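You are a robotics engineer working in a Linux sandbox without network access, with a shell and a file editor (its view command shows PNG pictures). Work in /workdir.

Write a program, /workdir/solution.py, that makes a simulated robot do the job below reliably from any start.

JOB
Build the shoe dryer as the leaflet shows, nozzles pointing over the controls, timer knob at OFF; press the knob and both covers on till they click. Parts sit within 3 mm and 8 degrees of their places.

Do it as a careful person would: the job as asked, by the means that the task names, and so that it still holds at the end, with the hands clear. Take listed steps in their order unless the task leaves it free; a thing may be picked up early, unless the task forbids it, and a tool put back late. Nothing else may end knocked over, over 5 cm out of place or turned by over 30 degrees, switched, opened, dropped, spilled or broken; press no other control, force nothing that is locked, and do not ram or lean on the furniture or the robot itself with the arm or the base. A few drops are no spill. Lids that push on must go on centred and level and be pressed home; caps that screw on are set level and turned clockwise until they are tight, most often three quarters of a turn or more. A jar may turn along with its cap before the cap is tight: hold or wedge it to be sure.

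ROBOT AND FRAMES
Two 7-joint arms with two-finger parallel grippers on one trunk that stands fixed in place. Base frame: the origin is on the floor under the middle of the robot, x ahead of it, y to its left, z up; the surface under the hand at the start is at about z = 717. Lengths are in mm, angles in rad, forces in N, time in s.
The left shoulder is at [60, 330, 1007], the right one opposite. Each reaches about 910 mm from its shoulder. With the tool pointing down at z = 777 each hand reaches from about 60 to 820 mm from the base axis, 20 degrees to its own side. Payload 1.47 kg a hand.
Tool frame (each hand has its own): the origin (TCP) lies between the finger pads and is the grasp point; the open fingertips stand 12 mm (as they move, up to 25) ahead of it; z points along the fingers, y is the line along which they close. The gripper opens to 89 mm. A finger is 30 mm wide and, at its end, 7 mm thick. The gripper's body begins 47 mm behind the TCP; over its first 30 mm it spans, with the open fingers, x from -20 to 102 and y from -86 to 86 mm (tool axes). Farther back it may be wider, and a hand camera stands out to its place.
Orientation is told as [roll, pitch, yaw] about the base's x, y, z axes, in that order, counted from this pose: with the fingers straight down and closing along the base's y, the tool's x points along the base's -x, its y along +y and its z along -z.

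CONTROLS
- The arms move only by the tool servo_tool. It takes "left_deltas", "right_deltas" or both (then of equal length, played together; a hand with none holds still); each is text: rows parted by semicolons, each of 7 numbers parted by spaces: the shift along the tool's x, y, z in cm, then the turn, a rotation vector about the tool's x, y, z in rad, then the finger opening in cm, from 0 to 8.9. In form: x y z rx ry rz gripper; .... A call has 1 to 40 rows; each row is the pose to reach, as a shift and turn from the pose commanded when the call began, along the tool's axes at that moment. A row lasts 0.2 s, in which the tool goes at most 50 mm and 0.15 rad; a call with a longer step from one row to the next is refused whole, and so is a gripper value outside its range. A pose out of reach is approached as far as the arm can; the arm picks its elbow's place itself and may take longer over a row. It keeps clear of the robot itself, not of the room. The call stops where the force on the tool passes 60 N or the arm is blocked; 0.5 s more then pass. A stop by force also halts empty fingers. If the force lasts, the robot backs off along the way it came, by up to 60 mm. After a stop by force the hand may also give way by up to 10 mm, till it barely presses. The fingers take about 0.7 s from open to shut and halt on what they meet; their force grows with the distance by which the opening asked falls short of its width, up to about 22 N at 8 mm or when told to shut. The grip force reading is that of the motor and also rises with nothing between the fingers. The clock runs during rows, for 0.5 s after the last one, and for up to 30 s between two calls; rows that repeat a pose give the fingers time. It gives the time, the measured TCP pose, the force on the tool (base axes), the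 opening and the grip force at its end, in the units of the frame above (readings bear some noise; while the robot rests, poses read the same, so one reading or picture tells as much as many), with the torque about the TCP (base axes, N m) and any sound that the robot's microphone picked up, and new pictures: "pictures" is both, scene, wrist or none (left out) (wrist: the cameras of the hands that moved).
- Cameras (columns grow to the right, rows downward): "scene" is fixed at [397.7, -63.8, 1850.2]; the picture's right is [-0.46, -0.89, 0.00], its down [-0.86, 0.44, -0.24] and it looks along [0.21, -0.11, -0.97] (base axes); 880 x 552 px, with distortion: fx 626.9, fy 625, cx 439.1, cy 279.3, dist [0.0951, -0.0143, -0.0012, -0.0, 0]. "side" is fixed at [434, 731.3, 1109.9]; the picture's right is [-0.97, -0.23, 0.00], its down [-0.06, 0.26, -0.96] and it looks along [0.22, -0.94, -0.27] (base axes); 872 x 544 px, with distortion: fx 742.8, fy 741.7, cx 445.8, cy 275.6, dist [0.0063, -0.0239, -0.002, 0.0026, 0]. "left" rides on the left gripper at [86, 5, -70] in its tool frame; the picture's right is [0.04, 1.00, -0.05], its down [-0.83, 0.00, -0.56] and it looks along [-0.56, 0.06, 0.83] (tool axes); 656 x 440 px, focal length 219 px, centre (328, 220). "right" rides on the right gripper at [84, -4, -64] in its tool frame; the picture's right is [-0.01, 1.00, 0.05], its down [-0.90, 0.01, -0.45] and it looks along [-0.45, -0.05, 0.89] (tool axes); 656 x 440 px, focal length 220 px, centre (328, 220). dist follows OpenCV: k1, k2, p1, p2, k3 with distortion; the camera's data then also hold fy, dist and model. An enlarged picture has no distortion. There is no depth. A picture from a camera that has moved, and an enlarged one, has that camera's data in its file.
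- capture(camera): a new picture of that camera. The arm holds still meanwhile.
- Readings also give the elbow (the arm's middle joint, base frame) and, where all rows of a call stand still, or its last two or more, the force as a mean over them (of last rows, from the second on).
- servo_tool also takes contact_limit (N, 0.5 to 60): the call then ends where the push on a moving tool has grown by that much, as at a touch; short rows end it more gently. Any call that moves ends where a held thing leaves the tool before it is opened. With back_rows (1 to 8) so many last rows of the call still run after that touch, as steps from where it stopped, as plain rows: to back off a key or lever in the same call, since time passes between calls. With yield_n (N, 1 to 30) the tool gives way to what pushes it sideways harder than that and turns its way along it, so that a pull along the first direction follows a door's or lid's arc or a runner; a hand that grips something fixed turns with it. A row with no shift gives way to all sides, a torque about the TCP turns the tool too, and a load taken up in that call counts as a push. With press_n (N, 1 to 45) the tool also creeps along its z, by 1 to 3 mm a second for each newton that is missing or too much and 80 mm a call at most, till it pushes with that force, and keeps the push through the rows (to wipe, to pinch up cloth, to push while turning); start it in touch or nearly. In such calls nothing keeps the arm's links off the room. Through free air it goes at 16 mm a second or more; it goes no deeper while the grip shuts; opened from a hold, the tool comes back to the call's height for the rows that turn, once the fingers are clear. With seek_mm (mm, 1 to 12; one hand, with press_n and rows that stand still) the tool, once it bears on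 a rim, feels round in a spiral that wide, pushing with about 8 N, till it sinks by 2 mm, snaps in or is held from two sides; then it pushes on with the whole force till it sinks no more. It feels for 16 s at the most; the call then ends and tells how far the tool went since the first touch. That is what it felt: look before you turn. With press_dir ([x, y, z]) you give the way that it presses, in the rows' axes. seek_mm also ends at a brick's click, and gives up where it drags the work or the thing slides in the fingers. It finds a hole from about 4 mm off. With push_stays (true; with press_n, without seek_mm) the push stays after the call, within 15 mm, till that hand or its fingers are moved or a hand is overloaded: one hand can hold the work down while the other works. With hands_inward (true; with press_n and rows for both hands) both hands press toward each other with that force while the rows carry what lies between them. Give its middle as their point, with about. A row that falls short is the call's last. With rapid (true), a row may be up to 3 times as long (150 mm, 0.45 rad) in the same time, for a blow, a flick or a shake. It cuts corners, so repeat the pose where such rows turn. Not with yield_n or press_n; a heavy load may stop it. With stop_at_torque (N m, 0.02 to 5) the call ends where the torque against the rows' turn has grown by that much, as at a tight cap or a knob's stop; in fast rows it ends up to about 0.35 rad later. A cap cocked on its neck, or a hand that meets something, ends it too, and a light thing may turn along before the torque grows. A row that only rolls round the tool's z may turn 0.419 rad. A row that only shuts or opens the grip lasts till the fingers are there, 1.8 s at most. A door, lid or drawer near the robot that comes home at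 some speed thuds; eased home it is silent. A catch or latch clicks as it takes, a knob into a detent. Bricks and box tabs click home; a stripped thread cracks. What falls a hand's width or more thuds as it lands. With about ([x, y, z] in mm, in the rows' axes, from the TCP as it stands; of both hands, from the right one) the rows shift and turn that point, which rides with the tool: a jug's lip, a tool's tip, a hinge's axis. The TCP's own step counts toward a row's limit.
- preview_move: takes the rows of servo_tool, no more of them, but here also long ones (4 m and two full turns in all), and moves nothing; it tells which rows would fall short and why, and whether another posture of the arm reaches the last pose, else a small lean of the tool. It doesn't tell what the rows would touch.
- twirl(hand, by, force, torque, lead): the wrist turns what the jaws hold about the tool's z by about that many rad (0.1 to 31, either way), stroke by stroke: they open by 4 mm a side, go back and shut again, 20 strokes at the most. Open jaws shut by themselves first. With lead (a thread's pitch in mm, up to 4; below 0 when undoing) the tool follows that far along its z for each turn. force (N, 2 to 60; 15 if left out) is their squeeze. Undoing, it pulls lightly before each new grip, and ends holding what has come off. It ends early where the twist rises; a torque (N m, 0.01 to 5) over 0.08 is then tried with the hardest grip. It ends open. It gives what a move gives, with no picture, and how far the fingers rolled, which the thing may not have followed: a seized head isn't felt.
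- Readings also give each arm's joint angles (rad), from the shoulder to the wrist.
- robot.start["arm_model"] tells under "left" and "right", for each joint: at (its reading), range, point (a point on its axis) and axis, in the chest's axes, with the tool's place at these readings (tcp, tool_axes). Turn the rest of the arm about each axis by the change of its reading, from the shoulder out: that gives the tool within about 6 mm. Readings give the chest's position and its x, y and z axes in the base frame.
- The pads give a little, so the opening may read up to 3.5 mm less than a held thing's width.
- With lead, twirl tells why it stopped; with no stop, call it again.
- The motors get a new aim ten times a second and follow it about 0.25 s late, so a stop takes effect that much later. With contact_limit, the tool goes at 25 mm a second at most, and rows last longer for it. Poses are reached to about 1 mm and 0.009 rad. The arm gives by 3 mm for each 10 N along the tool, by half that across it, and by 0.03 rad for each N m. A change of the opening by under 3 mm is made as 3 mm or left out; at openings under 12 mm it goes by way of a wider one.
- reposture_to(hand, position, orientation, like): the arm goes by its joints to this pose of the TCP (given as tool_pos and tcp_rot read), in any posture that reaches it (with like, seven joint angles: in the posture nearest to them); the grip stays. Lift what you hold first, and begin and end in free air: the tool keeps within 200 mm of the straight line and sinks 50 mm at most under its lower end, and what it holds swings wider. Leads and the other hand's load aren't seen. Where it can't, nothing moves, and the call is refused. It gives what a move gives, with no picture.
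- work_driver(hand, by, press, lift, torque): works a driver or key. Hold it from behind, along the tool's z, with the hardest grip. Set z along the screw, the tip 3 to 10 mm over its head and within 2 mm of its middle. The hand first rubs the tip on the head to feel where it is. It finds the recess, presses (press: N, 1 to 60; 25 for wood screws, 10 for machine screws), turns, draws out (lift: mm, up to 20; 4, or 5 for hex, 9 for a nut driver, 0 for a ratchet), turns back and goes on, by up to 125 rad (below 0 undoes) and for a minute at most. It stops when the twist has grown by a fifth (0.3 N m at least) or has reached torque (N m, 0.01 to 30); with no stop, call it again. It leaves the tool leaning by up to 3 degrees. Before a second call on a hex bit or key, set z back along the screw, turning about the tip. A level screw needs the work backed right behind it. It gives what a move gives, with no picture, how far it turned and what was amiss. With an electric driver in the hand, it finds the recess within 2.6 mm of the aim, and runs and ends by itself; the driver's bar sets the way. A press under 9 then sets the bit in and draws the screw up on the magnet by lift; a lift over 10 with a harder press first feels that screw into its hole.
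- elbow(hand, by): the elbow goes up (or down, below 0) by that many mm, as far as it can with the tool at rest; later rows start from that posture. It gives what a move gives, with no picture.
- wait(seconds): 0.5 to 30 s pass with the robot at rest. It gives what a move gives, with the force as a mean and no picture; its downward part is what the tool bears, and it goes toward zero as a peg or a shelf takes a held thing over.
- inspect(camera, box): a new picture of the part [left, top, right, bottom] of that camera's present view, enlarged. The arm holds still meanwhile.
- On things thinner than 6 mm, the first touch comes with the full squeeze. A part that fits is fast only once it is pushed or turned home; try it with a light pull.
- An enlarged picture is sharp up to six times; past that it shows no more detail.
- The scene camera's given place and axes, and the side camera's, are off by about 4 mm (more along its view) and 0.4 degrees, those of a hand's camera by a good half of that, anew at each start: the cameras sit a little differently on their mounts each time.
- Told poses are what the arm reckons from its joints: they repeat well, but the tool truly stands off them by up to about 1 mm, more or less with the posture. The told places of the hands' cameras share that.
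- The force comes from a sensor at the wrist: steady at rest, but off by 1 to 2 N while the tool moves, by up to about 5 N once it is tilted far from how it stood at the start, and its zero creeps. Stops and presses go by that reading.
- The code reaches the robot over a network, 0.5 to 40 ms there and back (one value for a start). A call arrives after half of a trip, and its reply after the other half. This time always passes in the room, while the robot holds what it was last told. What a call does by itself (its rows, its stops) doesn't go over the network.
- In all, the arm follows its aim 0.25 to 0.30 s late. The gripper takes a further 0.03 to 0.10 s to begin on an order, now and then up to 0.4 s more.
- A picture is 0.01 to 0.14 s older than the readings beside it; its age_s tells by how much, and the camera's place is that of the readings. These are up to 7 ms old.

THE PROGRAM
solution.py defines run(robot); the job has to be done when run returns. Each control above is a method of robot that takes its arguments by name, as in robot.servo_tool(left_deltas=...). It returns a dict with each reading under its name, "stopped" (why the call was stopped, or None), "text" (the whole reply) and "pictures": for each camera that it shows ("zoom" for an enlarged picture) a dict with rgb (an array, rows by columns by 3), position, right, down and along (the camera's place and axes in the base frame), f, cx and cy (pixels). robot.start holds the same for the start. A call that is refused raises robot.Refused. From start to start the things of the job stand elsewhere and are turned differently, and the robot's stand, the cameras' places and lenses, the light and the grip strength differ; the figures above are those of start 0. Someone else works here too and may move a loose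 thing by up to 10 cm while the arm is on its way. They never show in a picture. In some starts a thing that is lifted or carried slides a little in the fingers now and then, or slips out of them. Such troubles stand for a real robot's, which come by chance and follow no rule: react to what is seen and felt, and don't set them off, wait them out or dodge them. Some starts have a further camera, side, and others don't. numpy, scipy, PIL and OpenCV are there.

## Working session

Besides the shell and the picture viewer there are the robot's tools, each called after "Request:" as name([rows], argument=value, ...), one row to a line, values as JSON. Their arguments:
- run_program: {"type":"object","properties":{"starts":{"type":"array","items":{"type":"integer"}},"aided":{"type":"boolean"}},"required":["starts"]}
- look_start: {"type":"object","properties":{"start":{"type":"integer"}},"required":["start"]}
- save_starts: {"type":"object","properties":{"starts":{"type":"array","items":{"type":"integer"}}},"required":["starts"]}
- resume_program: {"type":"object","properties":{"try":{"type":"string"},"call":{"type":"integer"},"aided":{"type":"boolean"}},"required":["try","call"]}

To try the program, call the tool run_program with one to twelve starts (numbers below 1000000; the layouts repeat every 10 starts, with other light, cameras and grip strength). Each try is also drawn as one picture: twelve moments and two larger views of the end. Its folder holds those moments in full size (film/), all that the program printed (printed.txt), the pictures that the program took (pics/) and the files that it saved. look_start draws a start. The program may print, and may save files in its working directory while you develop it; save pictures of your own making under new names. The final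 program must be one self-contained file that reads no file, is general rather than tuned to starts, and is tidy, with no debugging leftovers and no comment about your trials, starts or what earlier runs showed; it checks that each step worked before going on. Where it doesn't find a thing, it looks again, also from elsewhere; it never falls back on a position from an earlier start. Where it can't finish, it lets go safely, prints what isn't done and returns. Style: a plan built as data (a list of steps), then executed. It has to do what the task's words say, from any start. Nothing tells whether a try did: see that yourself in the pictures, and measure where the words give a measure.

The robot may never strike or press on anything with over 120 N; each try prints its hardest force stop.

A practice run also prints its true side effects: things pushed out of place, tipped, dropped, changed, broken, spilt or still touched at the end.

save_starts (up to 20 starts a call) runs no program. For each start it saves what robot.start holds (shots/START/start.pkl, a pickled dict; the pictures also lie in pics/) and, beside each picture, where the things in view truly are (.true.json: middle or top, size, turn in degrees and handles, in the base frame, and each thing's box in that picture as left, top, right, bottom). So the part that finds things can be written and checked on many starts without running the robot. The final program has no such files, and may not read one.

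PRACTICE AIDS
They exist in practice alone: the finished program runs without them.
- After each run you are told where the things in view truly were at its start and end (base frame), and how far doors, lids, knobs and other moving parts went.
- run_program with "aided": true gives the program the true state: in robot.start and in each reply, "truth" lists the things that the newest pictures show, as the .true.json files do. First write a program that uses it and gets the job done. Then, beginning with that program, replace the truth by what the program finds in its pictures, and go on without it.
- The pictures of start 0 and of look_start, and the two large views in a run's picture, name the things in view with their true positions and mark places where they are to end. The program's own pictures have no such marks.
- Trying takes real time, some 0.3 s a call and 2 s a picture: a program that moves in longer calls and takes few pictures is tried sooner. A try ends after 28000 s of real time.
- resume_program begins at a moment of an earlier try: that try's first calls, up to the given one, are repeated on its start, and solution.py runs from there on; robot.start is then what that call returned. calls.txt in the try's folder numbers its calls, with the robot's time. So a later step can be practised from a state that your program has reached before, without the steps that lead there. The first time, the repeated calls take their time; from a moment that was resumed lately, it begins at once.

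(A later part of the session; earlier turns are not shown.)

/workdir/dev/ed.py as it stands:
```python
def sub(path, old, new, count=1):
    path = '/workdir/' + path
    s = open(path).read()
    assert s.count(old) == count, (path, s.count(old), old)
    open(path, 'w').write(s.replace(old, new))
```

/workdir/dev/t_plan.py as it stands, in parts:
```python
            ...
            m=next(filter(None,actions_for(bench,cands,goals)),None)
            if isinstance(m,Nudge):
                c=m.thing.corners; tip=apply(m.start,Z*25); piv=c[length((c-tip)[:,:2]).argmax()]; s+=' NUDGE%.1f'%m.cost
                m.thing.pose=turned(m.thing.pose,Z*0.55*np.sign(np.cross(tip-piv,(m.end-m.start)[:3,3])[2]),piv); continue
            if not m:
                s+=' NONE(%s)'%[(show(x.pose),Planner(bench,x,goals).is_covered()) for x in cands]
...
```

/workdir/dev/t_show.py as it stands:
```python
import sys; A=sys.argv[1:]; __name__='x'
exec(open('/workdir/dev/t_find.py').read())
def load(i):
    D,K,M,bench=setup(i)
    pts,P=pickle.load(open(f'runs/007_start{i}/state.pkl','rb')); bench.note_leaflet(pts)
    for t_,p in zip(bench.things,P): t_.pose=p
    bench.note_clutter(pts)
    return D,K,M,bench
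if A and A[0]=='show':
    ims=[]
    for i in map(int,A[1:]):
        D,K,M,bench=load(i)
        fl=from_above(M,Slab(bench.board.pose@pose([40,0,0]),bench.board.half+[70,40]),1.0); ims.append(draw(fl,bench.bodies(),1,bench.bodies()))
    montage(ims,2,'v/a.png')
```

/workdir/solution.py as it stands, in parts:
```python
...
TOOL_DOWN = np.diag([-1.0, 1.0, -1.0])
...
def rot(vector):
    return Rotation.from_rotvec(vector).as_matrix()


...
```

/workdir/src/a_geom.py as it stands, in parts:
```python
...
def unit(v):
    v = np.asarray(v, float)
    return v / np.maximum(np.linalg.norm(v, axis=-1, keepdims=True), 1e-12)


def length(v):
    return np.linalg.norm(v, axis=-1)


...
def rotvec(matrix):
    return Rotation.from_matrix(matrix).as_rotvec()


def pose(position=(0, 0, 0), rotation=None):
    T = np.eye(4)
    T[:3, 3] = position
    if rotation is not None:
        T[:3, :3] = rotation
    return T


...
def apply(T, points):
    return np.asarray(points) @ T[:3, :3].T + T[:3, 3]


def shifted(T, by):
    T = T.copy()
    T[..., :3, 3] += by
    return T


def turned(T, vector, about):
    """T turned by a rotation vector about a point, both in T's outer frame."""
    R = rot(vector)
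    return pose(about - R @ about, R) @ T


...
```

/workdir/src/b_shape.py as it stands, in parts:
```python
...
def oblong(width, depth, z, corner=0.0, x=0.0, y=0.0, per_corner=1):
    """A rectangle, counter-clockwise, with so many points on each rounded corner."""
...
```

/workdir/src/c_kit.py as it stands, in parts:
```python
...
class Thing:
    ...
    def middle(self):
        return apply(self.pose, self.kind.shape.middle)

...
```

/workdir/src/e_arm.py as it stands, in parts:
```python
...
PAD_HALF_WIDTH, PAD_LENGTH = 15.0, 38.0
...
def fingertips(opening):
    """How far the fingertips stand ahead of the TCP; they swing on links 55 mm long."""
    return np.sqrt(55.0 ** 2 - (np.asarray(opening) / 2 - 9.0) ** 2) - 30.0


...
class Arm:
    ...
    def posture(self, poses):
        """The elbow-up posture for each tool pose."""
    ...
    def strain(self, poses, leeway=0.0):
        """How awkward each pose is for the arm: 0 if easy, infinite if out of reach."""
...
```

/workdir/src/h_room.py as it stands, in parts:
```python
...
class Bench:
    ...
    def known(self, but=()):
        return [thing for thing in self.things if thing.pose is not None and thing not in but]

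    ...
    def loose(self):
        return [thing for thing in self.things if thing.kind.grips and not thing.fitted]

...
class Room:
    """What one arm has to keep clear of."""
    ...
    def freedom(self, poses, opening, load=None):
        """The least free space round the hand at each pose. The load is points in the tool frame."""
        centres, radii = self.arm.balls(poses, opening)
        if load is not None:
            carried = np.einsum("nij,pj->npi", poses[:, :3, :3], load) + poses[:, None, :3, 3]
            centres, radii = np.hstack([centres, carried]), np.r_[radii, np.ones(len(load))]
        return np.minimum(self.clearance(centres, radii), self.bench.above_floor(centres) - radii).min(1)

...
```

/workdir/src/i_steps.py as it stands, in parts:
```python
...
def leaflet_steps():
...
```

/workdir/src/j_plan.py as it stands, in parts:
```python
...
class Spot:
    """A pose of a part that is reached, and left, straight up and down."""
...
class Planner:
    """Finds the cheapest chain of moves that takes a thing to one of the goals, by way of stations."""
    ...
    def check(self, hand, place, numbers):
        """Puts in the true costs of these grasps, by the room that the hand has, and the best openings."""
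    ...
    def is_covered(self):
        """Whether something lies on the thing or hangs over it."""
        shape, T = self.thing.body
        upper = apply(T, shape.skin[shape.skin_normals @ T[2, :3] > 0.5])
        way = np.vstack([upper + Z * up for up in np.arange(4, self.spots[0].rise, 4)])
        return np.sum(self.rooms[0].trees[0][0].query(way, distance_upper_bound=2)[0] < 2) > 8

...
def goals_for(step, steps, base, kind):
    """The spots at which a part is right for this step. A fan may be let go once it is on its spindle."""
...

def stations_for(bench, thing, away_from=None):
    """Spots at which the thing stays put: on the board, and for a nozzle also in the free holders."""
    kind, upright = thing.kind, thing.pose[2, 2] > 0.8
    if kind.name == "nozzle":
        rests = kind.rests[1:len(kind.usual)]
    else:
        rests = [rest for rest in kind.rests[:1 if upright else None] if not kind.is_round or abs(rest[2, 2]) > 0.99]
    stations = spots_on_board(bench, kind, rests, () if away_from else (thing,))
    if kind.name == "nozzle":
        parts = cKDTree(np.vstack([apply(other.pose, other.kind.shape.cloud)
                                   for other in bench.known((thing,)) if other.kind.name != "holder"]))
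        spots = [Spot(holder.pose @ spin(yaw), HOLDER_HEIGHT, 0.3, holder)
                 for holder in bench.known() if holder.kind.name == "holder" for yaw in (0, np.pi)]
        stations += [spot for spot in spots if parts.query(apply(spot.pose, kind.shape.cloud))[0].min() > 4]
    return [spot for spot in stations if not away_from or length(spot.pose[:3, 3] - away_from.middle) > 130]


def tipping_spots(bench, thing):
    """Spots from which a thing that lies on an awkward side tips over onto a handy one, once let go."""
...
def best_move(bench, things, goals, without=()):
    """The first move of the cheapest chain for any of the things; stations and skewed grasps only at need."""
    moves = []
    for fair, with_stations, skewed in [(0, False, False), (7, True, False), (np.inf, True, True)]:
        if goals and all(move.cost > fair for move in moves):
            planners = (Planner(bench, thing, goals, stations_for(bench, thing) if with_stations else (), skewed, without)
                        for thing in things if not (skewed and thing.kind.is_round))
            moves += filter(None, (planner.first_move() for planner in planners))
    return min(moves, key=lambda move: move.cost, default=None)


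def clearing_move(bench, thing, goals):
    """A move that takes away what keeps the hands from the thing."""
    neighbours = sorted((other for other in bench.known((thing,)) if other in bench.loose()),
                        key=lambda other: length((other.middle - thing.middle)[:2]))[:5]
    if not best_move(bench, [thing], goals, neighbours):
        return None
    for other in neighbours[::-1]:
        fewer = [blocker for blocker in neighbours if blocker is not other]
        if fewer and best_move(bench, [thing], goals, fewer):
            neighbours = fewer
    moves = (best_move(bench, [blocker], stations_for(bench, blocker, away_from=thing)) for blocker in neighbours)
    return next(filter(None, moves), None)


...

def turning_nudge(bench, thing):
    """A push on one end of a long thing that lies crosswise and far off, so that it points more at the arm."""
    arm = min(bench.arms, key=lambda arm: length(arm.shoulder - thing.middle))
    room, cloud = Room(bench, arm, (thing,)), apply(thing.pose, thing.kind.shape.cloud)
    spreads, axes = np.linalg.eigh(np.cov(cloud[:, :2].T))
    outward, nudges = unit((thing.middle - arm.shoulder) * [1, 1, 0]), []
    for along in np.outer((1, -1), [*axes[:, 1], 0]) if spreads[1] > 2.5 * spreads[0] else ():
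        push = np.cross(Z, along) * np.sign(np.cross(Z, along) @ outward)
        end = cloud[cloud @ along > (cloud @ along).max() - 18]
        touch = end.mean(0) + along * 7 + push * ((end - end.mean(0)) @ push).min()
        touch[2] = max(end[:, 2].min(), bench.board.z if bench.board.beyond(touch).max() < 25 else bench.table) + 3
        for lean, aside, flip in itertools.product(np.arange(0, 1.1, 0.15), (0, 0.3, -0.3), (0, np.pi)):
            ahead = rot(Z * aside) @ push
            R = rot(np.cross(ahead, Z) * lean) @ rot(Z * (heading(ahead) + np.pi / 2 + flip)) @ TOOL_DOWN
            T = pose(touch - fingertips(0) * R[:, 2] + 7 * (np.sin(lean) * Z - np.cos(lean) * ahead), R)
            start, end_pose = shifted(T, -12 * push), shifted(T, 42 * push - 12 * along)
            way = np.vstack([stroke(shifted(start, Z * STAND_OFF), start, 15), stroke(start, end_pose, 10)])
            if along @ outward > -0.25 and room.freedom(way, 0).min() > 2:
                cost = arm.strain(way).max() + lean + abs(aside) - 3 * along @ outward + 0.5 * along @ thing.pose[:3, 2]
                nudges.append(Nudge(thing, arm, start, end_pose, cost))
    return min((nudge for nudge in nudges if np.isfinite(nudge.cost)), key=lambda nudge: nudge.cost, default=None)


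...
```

```bash
cd /workdir && cat > /tmp/d.py <<'EOF'
exec(open('/workdir/dev/t_show.py').read())
log=lambda *a:0
D,K,M,bench=load(10); steps=leaflet_steps()
cup=min([t for t in bench.loose() if t.kind.name=='drip cup'],key=lambda t:length(t.middle-[871,125,730]))
goals=goals_for(steps[9],steps,bench.base,cup.kind)
nb=sorted((o for o in bench.known((cup,)) if o in bench.loose()),key=lambda o:length((o.middle-cup.middle)[:2]))[:5]
for n in range(6):
    m=best_move(bench,[cup],goals,nb[:n]); print(n,[b.kind.name for b in nb[:n]],m and m.cost)
for b in nb:
    st=stations_for(bench,b,cup); m=best_move(bench,[b],st); print(b.kind.name,b.middle,len(st),m and m.cost, Planner(bench,b,st).is_covered())
    P=Planner(bench,b,st,skewed=True); print('  rough',np.isfinite(P.costs[:,0]).sum(1))
D,K,M,bench=load(17)
nz=min([t for t in bench.loose() if t.kind.name=='nozzle'],key=lambda t:length(t.middle-[884,-51,744]))
bench.things=[t for t in bench.things if t is nz or not t.kind.grips]
print([length((a.shoulder-nz.middle)[:2]) for a in bench.arms], turning_nudge(bench,nz))
for t in bench.known(): print(t.kind.name,t.middle)
EOF
python /tmp/d.py
```

```text
0 [] None
1 ['nozzle'] 10.46249025710395
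2 ['nozzle', 'nozzle'] 10.46249025710395
3 ['nozzle', 'nozzle', 'long tube'] 10.46249025710395
4 ['nozzle', 'nozzle', 'long tube', 'long tube'] 10.46249025710395
5 ['nozzle', 'nozzle', 'long tube', 'long tube', 'drip cup'] 10.46249025710395
nozzle [807.83  85.57 763.09] 48 None False
  rough [70 38]
nozzle [735.97 102.23 737.85] 50 4.308140759944007 False
  rough [442  91]
long tube [762.64  -4.69 792.55] 16 3.4272739325365063 False
  rough [214 500]
long tube [700.23   6.7  792.31] 16 3.025621332249944 False
  rough [417 607]
drip cup [595.99 102.47 729.81] 16 3.83569147287543 False
  rough [198 154]
[np.float64(907.6801470670016), np.float64(869.0540425468238)] None
base [ 696.61 -391.12  774.01]
nozzle [883.49 -51.89 746.94]
holder [777.31 -78.81 743.98]
holder [ 448.25 -597.41  743.98]
holder [ 852.95 -126.17  743.97]
holder [ 523.59 -645.63  744.  ]
peg [ 568.71 -574.23  743.32]
peg [ 493.24 -526.32  743.31]
```

```bash
cd /workdir && cat > /tmp/d.py <<'EOF'
exec(open('/workdir/dev/t_show.py').read())
log=lambda *a:0
D,K,M,bench=load(10); steps=leaflet_steps()
cup=min([t for t in bench.loose() if t.kind.name=='drip cup'],key=lambda t:length(t.middle-[871,125,730]))
b=min([t for t in bench.loose() if t.kind.name=='nozzle'],key=lambda t:length(t.middle-[807,85,760]))
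st=stations_for(bench,b,cup)
P=Planner(bench,b,st,skewed=True)
for h in (0,1):
  n=np.flatnonzero(np.isfinite(P.costs[h,0])); r=P.costs[h,0,n].copy(); P.check(h,0,n)
  for k,rr in list(zip(n,r))[::3]: print(h,P.widths[k].round(),P.skews[k],P.grasps[k][:3,2],rr.round(1),P.costs[h,0,k].round(1),np.isfinite(P.costs[h,1:,k]).sum())
D,K,M,bench=load(17)
nz=min([t for t in bench.loose() if t.kind.name=='nozzle'],key=lambda t:length(t.middle-[884,-51,744]))
bench.things=[t for t in bench.things if t is nz or not t.kind.grips]
src=open('src/j_plan.py').read(); src=src[src.index('def turning_nudge'):].replace("            if along @ outward > -0.25","            if aside==0: print(along@outward,lean,aside,flip,room.freedom(way,0).round(),arm.posture(way)['slack'].min().round(),arm.strain(way).max())\n            if along @ outward > -0.25")
exec(src); turning_nudge(bench,nz)
EOF
python /tmp/d.py | cut -c1-150
```

```text
0 39.0 0.4 [-0.39  0.   -0.92] 0.6 inf 4
0 39.0 0.4 [-0.39  0.   -0.92] 0.6 0.3 4
0 39.0 0.4 [-0.39  0.   -0.92] 0.6 inf 4
0 39.0 0.4 [-0.39  0.   -0.92] 0.6 0.3 4
0 39.0 0.4 [-0.39  0.16 -0.91] 0.6 inf 3
0 39.0 0.4 [-0.39  0.16 -0.91] 0.6 0.5 4
0 39.0 0.4 [-0.39  0.32 -0.87] 0.7 0.9 1
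0 39.0 0.4 [-0.39  0.46 -0.8 ] 0.9 0.7 3
0 39.0 0.4 [-0.39  0.59 -0.71] 1.4 1.2 4
0 39.0 0.4 [-0.39  0.59 -0.71] 1.3 1.1 4
0 39.0 0.4 [-0.39  0.71 -0.59] 2.0 1.8 0
0 39.0 0.4 [-0.39 -0.59 -0.71] 2.0 inf 4
0 39.0 0.4 [-0.39 -0.46 -0.8 ] 1.4 inf 3
0 39.0 0.4 [-0.39 -0.46 -0.8 ] 1.4 inf 3
0 39.0 0.4 [-0.39 -0.46 -0.8 ] 1.3 inf 3
0 39.0 0.4 [-0.39 -0.46 -0.8 ] 1.4 inf 3
0 39.0 0.4 [-0.39 -0.32 -0.87] 0.9 inf 1
0 39.0 0.4 [-0.39 -0.32 -0.87] 1.0 inf 7
0 39.0 0.4 [-0.39 -0.32 -0.87] 0.9 inf 2
0 39.0 0.4 [-0.39 -0.32 -0.87] 1.0 1.5 1
0 39.0 0.4 [-0.39 -0.16 -0.91] 0.7 inf 7
0 39.0 0.4 [-0.39 -0.16 -0.91] 0.7 0.4 3
0 39.0 0.4 [-0.39 -0.16 -0.91] 0.7 inf 4
0 39.0 0.4 [-0.39 -0.16 -0.91] 0.7 0.5 6
1 39.0 0.2 [-0.2  -0.85 -0.49] 2.4 inf 13
1 39.0 0.2 [-0.2  -0.75 -0.63] 2.1 inf 12
1 39.0 0.4 [-0.39 -0.59 -0.71] 2.5 inf 4
1 39.0 0.4 [-0.39 -0.59 -0.71] 2.5 inf 13
1 39.0 0.4 [-0.39 -0.59 -0.71] 2.6 inf 4
1 29.0 0.2 [-0.2  -0.85 -0.49] 2.2 inf 12
1 29.0 0.2 [-0.2  -0.85 -0.49] 2.2 inf 14
1 29.0 0.2 [-0.2  -0.85 -0.49] 2.3 inf 12
1 29.0 0.2 [-0.2  -0.75 -0.63] 1.9 inf 12
1 29.0 0.2 [-0.2  -0.75 -0.63] 1.9 inf 12
1 29.0 0.2 [-0.2  -0.75 -0.63] 2.0 inf 12
1 29.0 0.2 [-0.2  -0.63 -0.75] 1.7 inf 14
1 29.0 0.2 [-0.2  -0.63 -0.75] 1.7 inf 9
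0.08458636162090413 0.0 0 0 [14. 14. 11.  4.  4.  4.  4.  4.  4.  4.  4.] -168.0 inf
0.08458636162090413 0.0 0 3.141592653589793 [14. 14. 11.  4.  4.  4.  4.  4.  4.  4.  4.] -168.0 inf
0.08458636162090413 0.15 0 0 [14. 14. 12.  4.  4.  4.  4.  4.  4.  4.  4.] -128.0 inf
0.08458636162090413 0.15 0 3.141592653589793 [14. 14. 12.  4.  4.  4.  4.  4.  4.  4.  4.] -128.0 inf
0.08458636162090413 0.3 0 0 [14. 14. 12.  5.  5.  5.  5.  5.  5.  5.  5.] -92.0 inf
0.08458636162090413 0.3 0 3.141592653589793 [14. 14. 12.  5.  5.  5.  5.  5.  5.  5.  5.] -92.0 inf
0.08458636162090413 0.44999999999999996 0 0 [14. 14. 13.  5.  5.  5.  5.  5.  5.  5.  5.] -61.0 inf
0.08458636162090413 0.44999999999999996 0 3.141592653589793 [14. 14. 13.  5.  5.  5.  5.  5.  5.  5.  5.] -61.0 inf
0.08458636162090413 0.6 0 0 [14. 14. 13.  5.  5.  5.  5.  5.  5.  5.  5.] -35.0 inf
0.08458636162090413 0.6 0 3.141592653589793 [14. 14. 13.  5.  5.  5.  5.  5.  5.  5.  5.] -35.0 inf
0.08458636162090413 0.75 0 0 [14. 14. 13.  6.  6.  6.  6.  6.  6.  6.  6.] -16.0 inf
0.08458636162090413 0.75 0 3.141592653589793 [14. 14. 13.  6.  6.  6.  6.  6.  6.  6.  6.] -16.0 inf
0.08458636162090413 0.8999999999999999 0 0 [14. 14.  8.  2.  2.  2.  2.  2.  2.  2.  2.] -21.0 inf
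0.08458636162090413 0.8999999999999999 0 3.141592653589793 [14. 14.  8.  2.  2.  2.  2.  2.  2.  2.  2.] -21.0 inf
0.08458636162090413 1.05 0 0 [14. 10. -1. -9. -9. -9. -9. -9. -9. -9. -9.] -32.0 inf
0.08458636162090413 1.05 0 3.141592653589793 [14. 10. -1. -9. -9. -9. -9. -9. -9. -9. -9.] -32.0 inf
-0.08458636162090413 0.0 0 0 [14. 12. -2. -2. -2. -1.  5.  5.  5.  5.  5.] -157.0 inf
-0.08458636162090413 0.0 0 3.141592653589793 [14. 12. -2. -2. -2. -1.  5.  5.  5.  5.  5.] -157.0 inf
-0.08458636162090413 0.15 0 0 [14. 13. -2. -2. -3. -1.  6.  6.  6.  6.  6.] -118.0 inf
-0.08458636162090413 0.15 0 3.141592653589793 [14. 13. -2. -2. -3. -1.  6.  6.  6.  6.  6.] -118.0 inf
-0.08458636162090413 0.3 0 0 [14. 13. -1. -3. -3. -2.  5.  6.  6.  6.  6.] -81.0 inf
-0.08458636162090413 0.3 0 3.141592653589793 [14. 13. -1. -3. -3. -2.  5.  6.  6.  6.  6.] -81.0 inf
-0.08458636162090413 0.44999999999999996 0 0 [14. 14. -1. -3. -3. -3.  4.  6.  6.  6.  6.] -50.0 inf
-0.08458636162090413 0.44999999999999996 0 3.141592653589793 [14. 14. -1. -3. -3. -3.  4.  6.  6.  6.  6.] -50.0 inf
-0.08458636162090413 0.6 0 0 [14. 14. -1. -4. -3. -3.  3.  7.  7.  7.  7.] -24.0 inf
-0.08458636162090413 0.6 0 3.141592653589793 [14. 14. -1. -4. -3. -3.  3.  7.  7.  7.  7.] -24.0 inf
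-0.08458636162090413 0.75 0 0 [14. 14. -1. -3. -3. -4.  2.  7.  6.  2.  1.] -5.0 inf
-0.08458636162090413 0.75 0 3.141592653589793 [14. 14. -1. -3. -3. -4.  2.  7.  6.  2.  1.] -5.0 inf
-0.08458636162090413 0.8999999999999999 0 0 [14. 14. -1. -3. -3. -3.  0.  3.  3. -1. -3.] -42.0 inf
-0.08458636162090413 0.8999999999999999 0 3.141592653589793 [14. 14. -1. -3. -3. -3.  0.  3.  3. -1. -3.] -42.0 inf
-0.08458636162090413 1.05 0 0 [14. 11. -2. -7. -7. -7. -7. -7. -7. -7. -7.] -41.0 inf
-0.08458636162090413 1.05 0 3.141592653589793 [14. 11. -2. -7. -7. -7. -7. -7. -7. -7. -7.] -41.0 inf
```

```bash
cd /workdir && python - <<'EOF'
exec(open('/workdir/dev/ed.py').read())
sub('src/j_plan.py','''def stations_for(bench, thing, away_from=None):
    """Spots at which the thing stays put: on the board, and for a nozzle also in the free holders."""
''','''def stations_for(bench, thing, at_need=False, away_from=None):
    """Spots at which the thing stays put: on the board, and for a nozzle also in the free holders.

    At need it may also be let go a little above the board.
    """
''')
sub('src/j_plan.py','''    if kind.name == "nozzle":
        parts =''','''    stations += [Spot(shifted(spot.pose, Z * 12), cost=spot.cost + 3, short=12) for spot in stations if at_need]
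    if kind.name == "nozzle":
        parts =''')
sub('src/j_plan.py','''Planner(bench, thing, goals, stations_for(bench, thing) if with_stations else (), skewed, without)
                        for''','''Planner(bench, thing, goals, stations_for(bench, thing, skewed) if with_stations else (),
                                skewed, without) for''')
sub('src/j_plan.py','''def clearing_move(bench, thing, goals):''','''def clearing_move(bench, thing, goals, depth=2):''')
sub('src/j_plan.py','''    if not best_move(bench, [thing], goals, neighbours):''','''    if not depth or not best_move(bench, [thing], goals, neighbours):''')
s=open('src/j_plan.py').read(); k=s.index('    moves = (best_move(bench, [blocker]')
open('src/j_plan.py','w').write(s[:k]+'''    for blocker in neighbours:
        places = stations_for(bench, blocker, True, thing)
        if move := best_move(bench, [blocker], places) or clearing_move(bench, blocker, places, depth - 1):
            return move
    return None


@dataclass
class Touch:
    """The shut fingertips set on top of a thing."""
    thing: Thing
    arm: Arm
    pose: np.ndarray


def touch_on(bench, thing):
    """The easiest way to lay an edge of the fingertips level on the middle of the thing's top."""
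    cloud = apply(thing.pose, thing.kind.shape.skin)
    top = cloud[cloud[:, 2] > cloud[:, 2].max() - 2].mean(0)
    if thing.kind.name != "nozzle":
        top[:2] = thing.middle[:2]
    tips, found = oblong(2 * PAD_HALF_WIDTH, 14, fingertips(0)), []
    for axis, lean, yaw in itertools.product((X, Y), 0.15 * np.arange(-6, 7), np.arange(24) * np.pi / 12):
        R = rot(Z * yaw) @ TOOL_DOWN @ rot(axis * lean)
        corners = tips @ R.T
        found.append((pose(top - corners[corners[:, 2] < corners[:, 2].min() + 0.1].mean(0), R), abs(lean)))
    poses, leans = map(np.array, zip(*found))
    costs = np.array([arm.strain(poses) + arm.strain(shifted(poses, Z * 20), 0.5) + 2 * leans + length(arm.pose[:3, 3] - top) / 500
                      + 0.3 * length(rotvec(poses[:, :3, :3] @ arm.pose[:3, :3].T)) for arm in bench.arms])
    rooms = [Room(bench, arm, (thing,)) for arm in bench.arms]
    for hand, k in zip(*np.unravel_index(np.argsort(costs, None)[:np.isfinite(costs).sum()], costs.shape)):
        if rooms[hand].freedom(np.array([shifted(poses[k], Z * up) for up in (8, 25)]), 0).min() > 6:
            return Touch(thing, bench.arms[hand], poses[k])
    return None


def actions_for(bench, things, goals):
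    """What can be done to get one of the things to one of the goals, the most direct first; None where nothing can.

    A touch stands for drawing a thing nearer that lies too far off to be grasped.
    """
    yield best_move(bench, things, goals)
    for thing in things:
        yield best_move(bench, [thing], tipping_spots(bench, thing))
    for thing in things:
        yield clearing_move(bench, thing, goals) or clearing_move(bench, thing, tipping_spots(bench, thing))
    for thing in things:
        yield touch_on(bench, thing)
''')
sub('dev/t_plan.py','''            if isinstance(m,Nudge):
                c=m.thing.corners; tip=apply(m.start,Z*25); piv=c[length((c-tip)[:,:2]).argmax()]; s+=' NUDGE%.1f'%m.cost
                m.thing.pose=turned(m.thing.pose,Z*0.55*np.sign(np.cross(tip-piv,(m.end-m.start)[:3,3])[2]),piv); continue
''','''            if isinstance(m,Touch):
                s+=' DRAG'; m.thing.pose=shifted(m.thing.pose,70*unit((m.arm.shoulder-m.thing.middle)*[1,1,0])); continue
''')
EOF
export OMP_NUM_THREADS=1 OPENBLAS_NUM_THREADS=1; (timeout 570 python dev/t_plan.py 10 > /tmp/p1.txt 2>&1 & timeout 570 python dev/t_plan.py 17 > /tmp/p2.txt 2>&1; wait; cat /tmp/p1.txt /tmp/p2.txt)
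```

```text
== 10 missing ['peg', 'peg'] [ True False] 0.1
cedar bl: r3.2(0>0) 0s | fan whee: r5.3(0>0s9) 3s | air filt: r4.3(9>10) 1s | timer kn: r4.6(6>0) 0s | cedar co: r3.5(5>0) 0s | intake c: r3.6(0>0) 0s | drip cup: r3.8(10>10) 0s | drip cup: r4.2(20>20) 0s | drip cup: r4.0(0>0) 0s | drip cup: [nozzle]l11.4(29>45s12) l10.6(39>40) r4.3(20>19) 6s | short tu: r2.9(9>10) 1s | short tu: r2.9(9>10) 0s | long tub: r3.1(19>19) 1s | long tub: r3.3(29>30) 0s | nozzle: r3.0(11>10) 0s | nozzle: r3.1(15>10) 0s | nozzle: r7.0(20>39H) r3.1(20>19) 1s | nozzle: r8.2(42>9H) r3.4(30>29) 1s
== 17 missing ['peg', 'peg'] [ True False] 0.1
cedar bl: r3.4(0>0) 0s | fan whee: r5.0(0>0s6) 4s | air filt: r3.7(0>0) 2s | timer kn: r4.0(0>0) 0s | cedar co: r3.3(4>0) 0s | intake c: r3.8(9>10) 0s | drip cup: r3.5(14>0) 0s | drip cup: r3.7(9>10) 0s | drip cup: r3.8(10>10) 0s | drip cup: r4.3(19>19) 0s | short tu: r2.9(0>0) 1s | short tu: r2.9(0>0) 0s | long tub: r2.9(10>10) 1s | long tub: r3.3(30>30) 0s | nozzle: r2.9(5>0) 0s | nozzle: r6.7(28>30H) r2.9(0>0) 1s | nozzle: r7.5(10>50H) r3.0(9>10) 1s | nozzle: DRAG l16.3(50>50) r7.3(20>39H) r3.1(20>19) 4s
```

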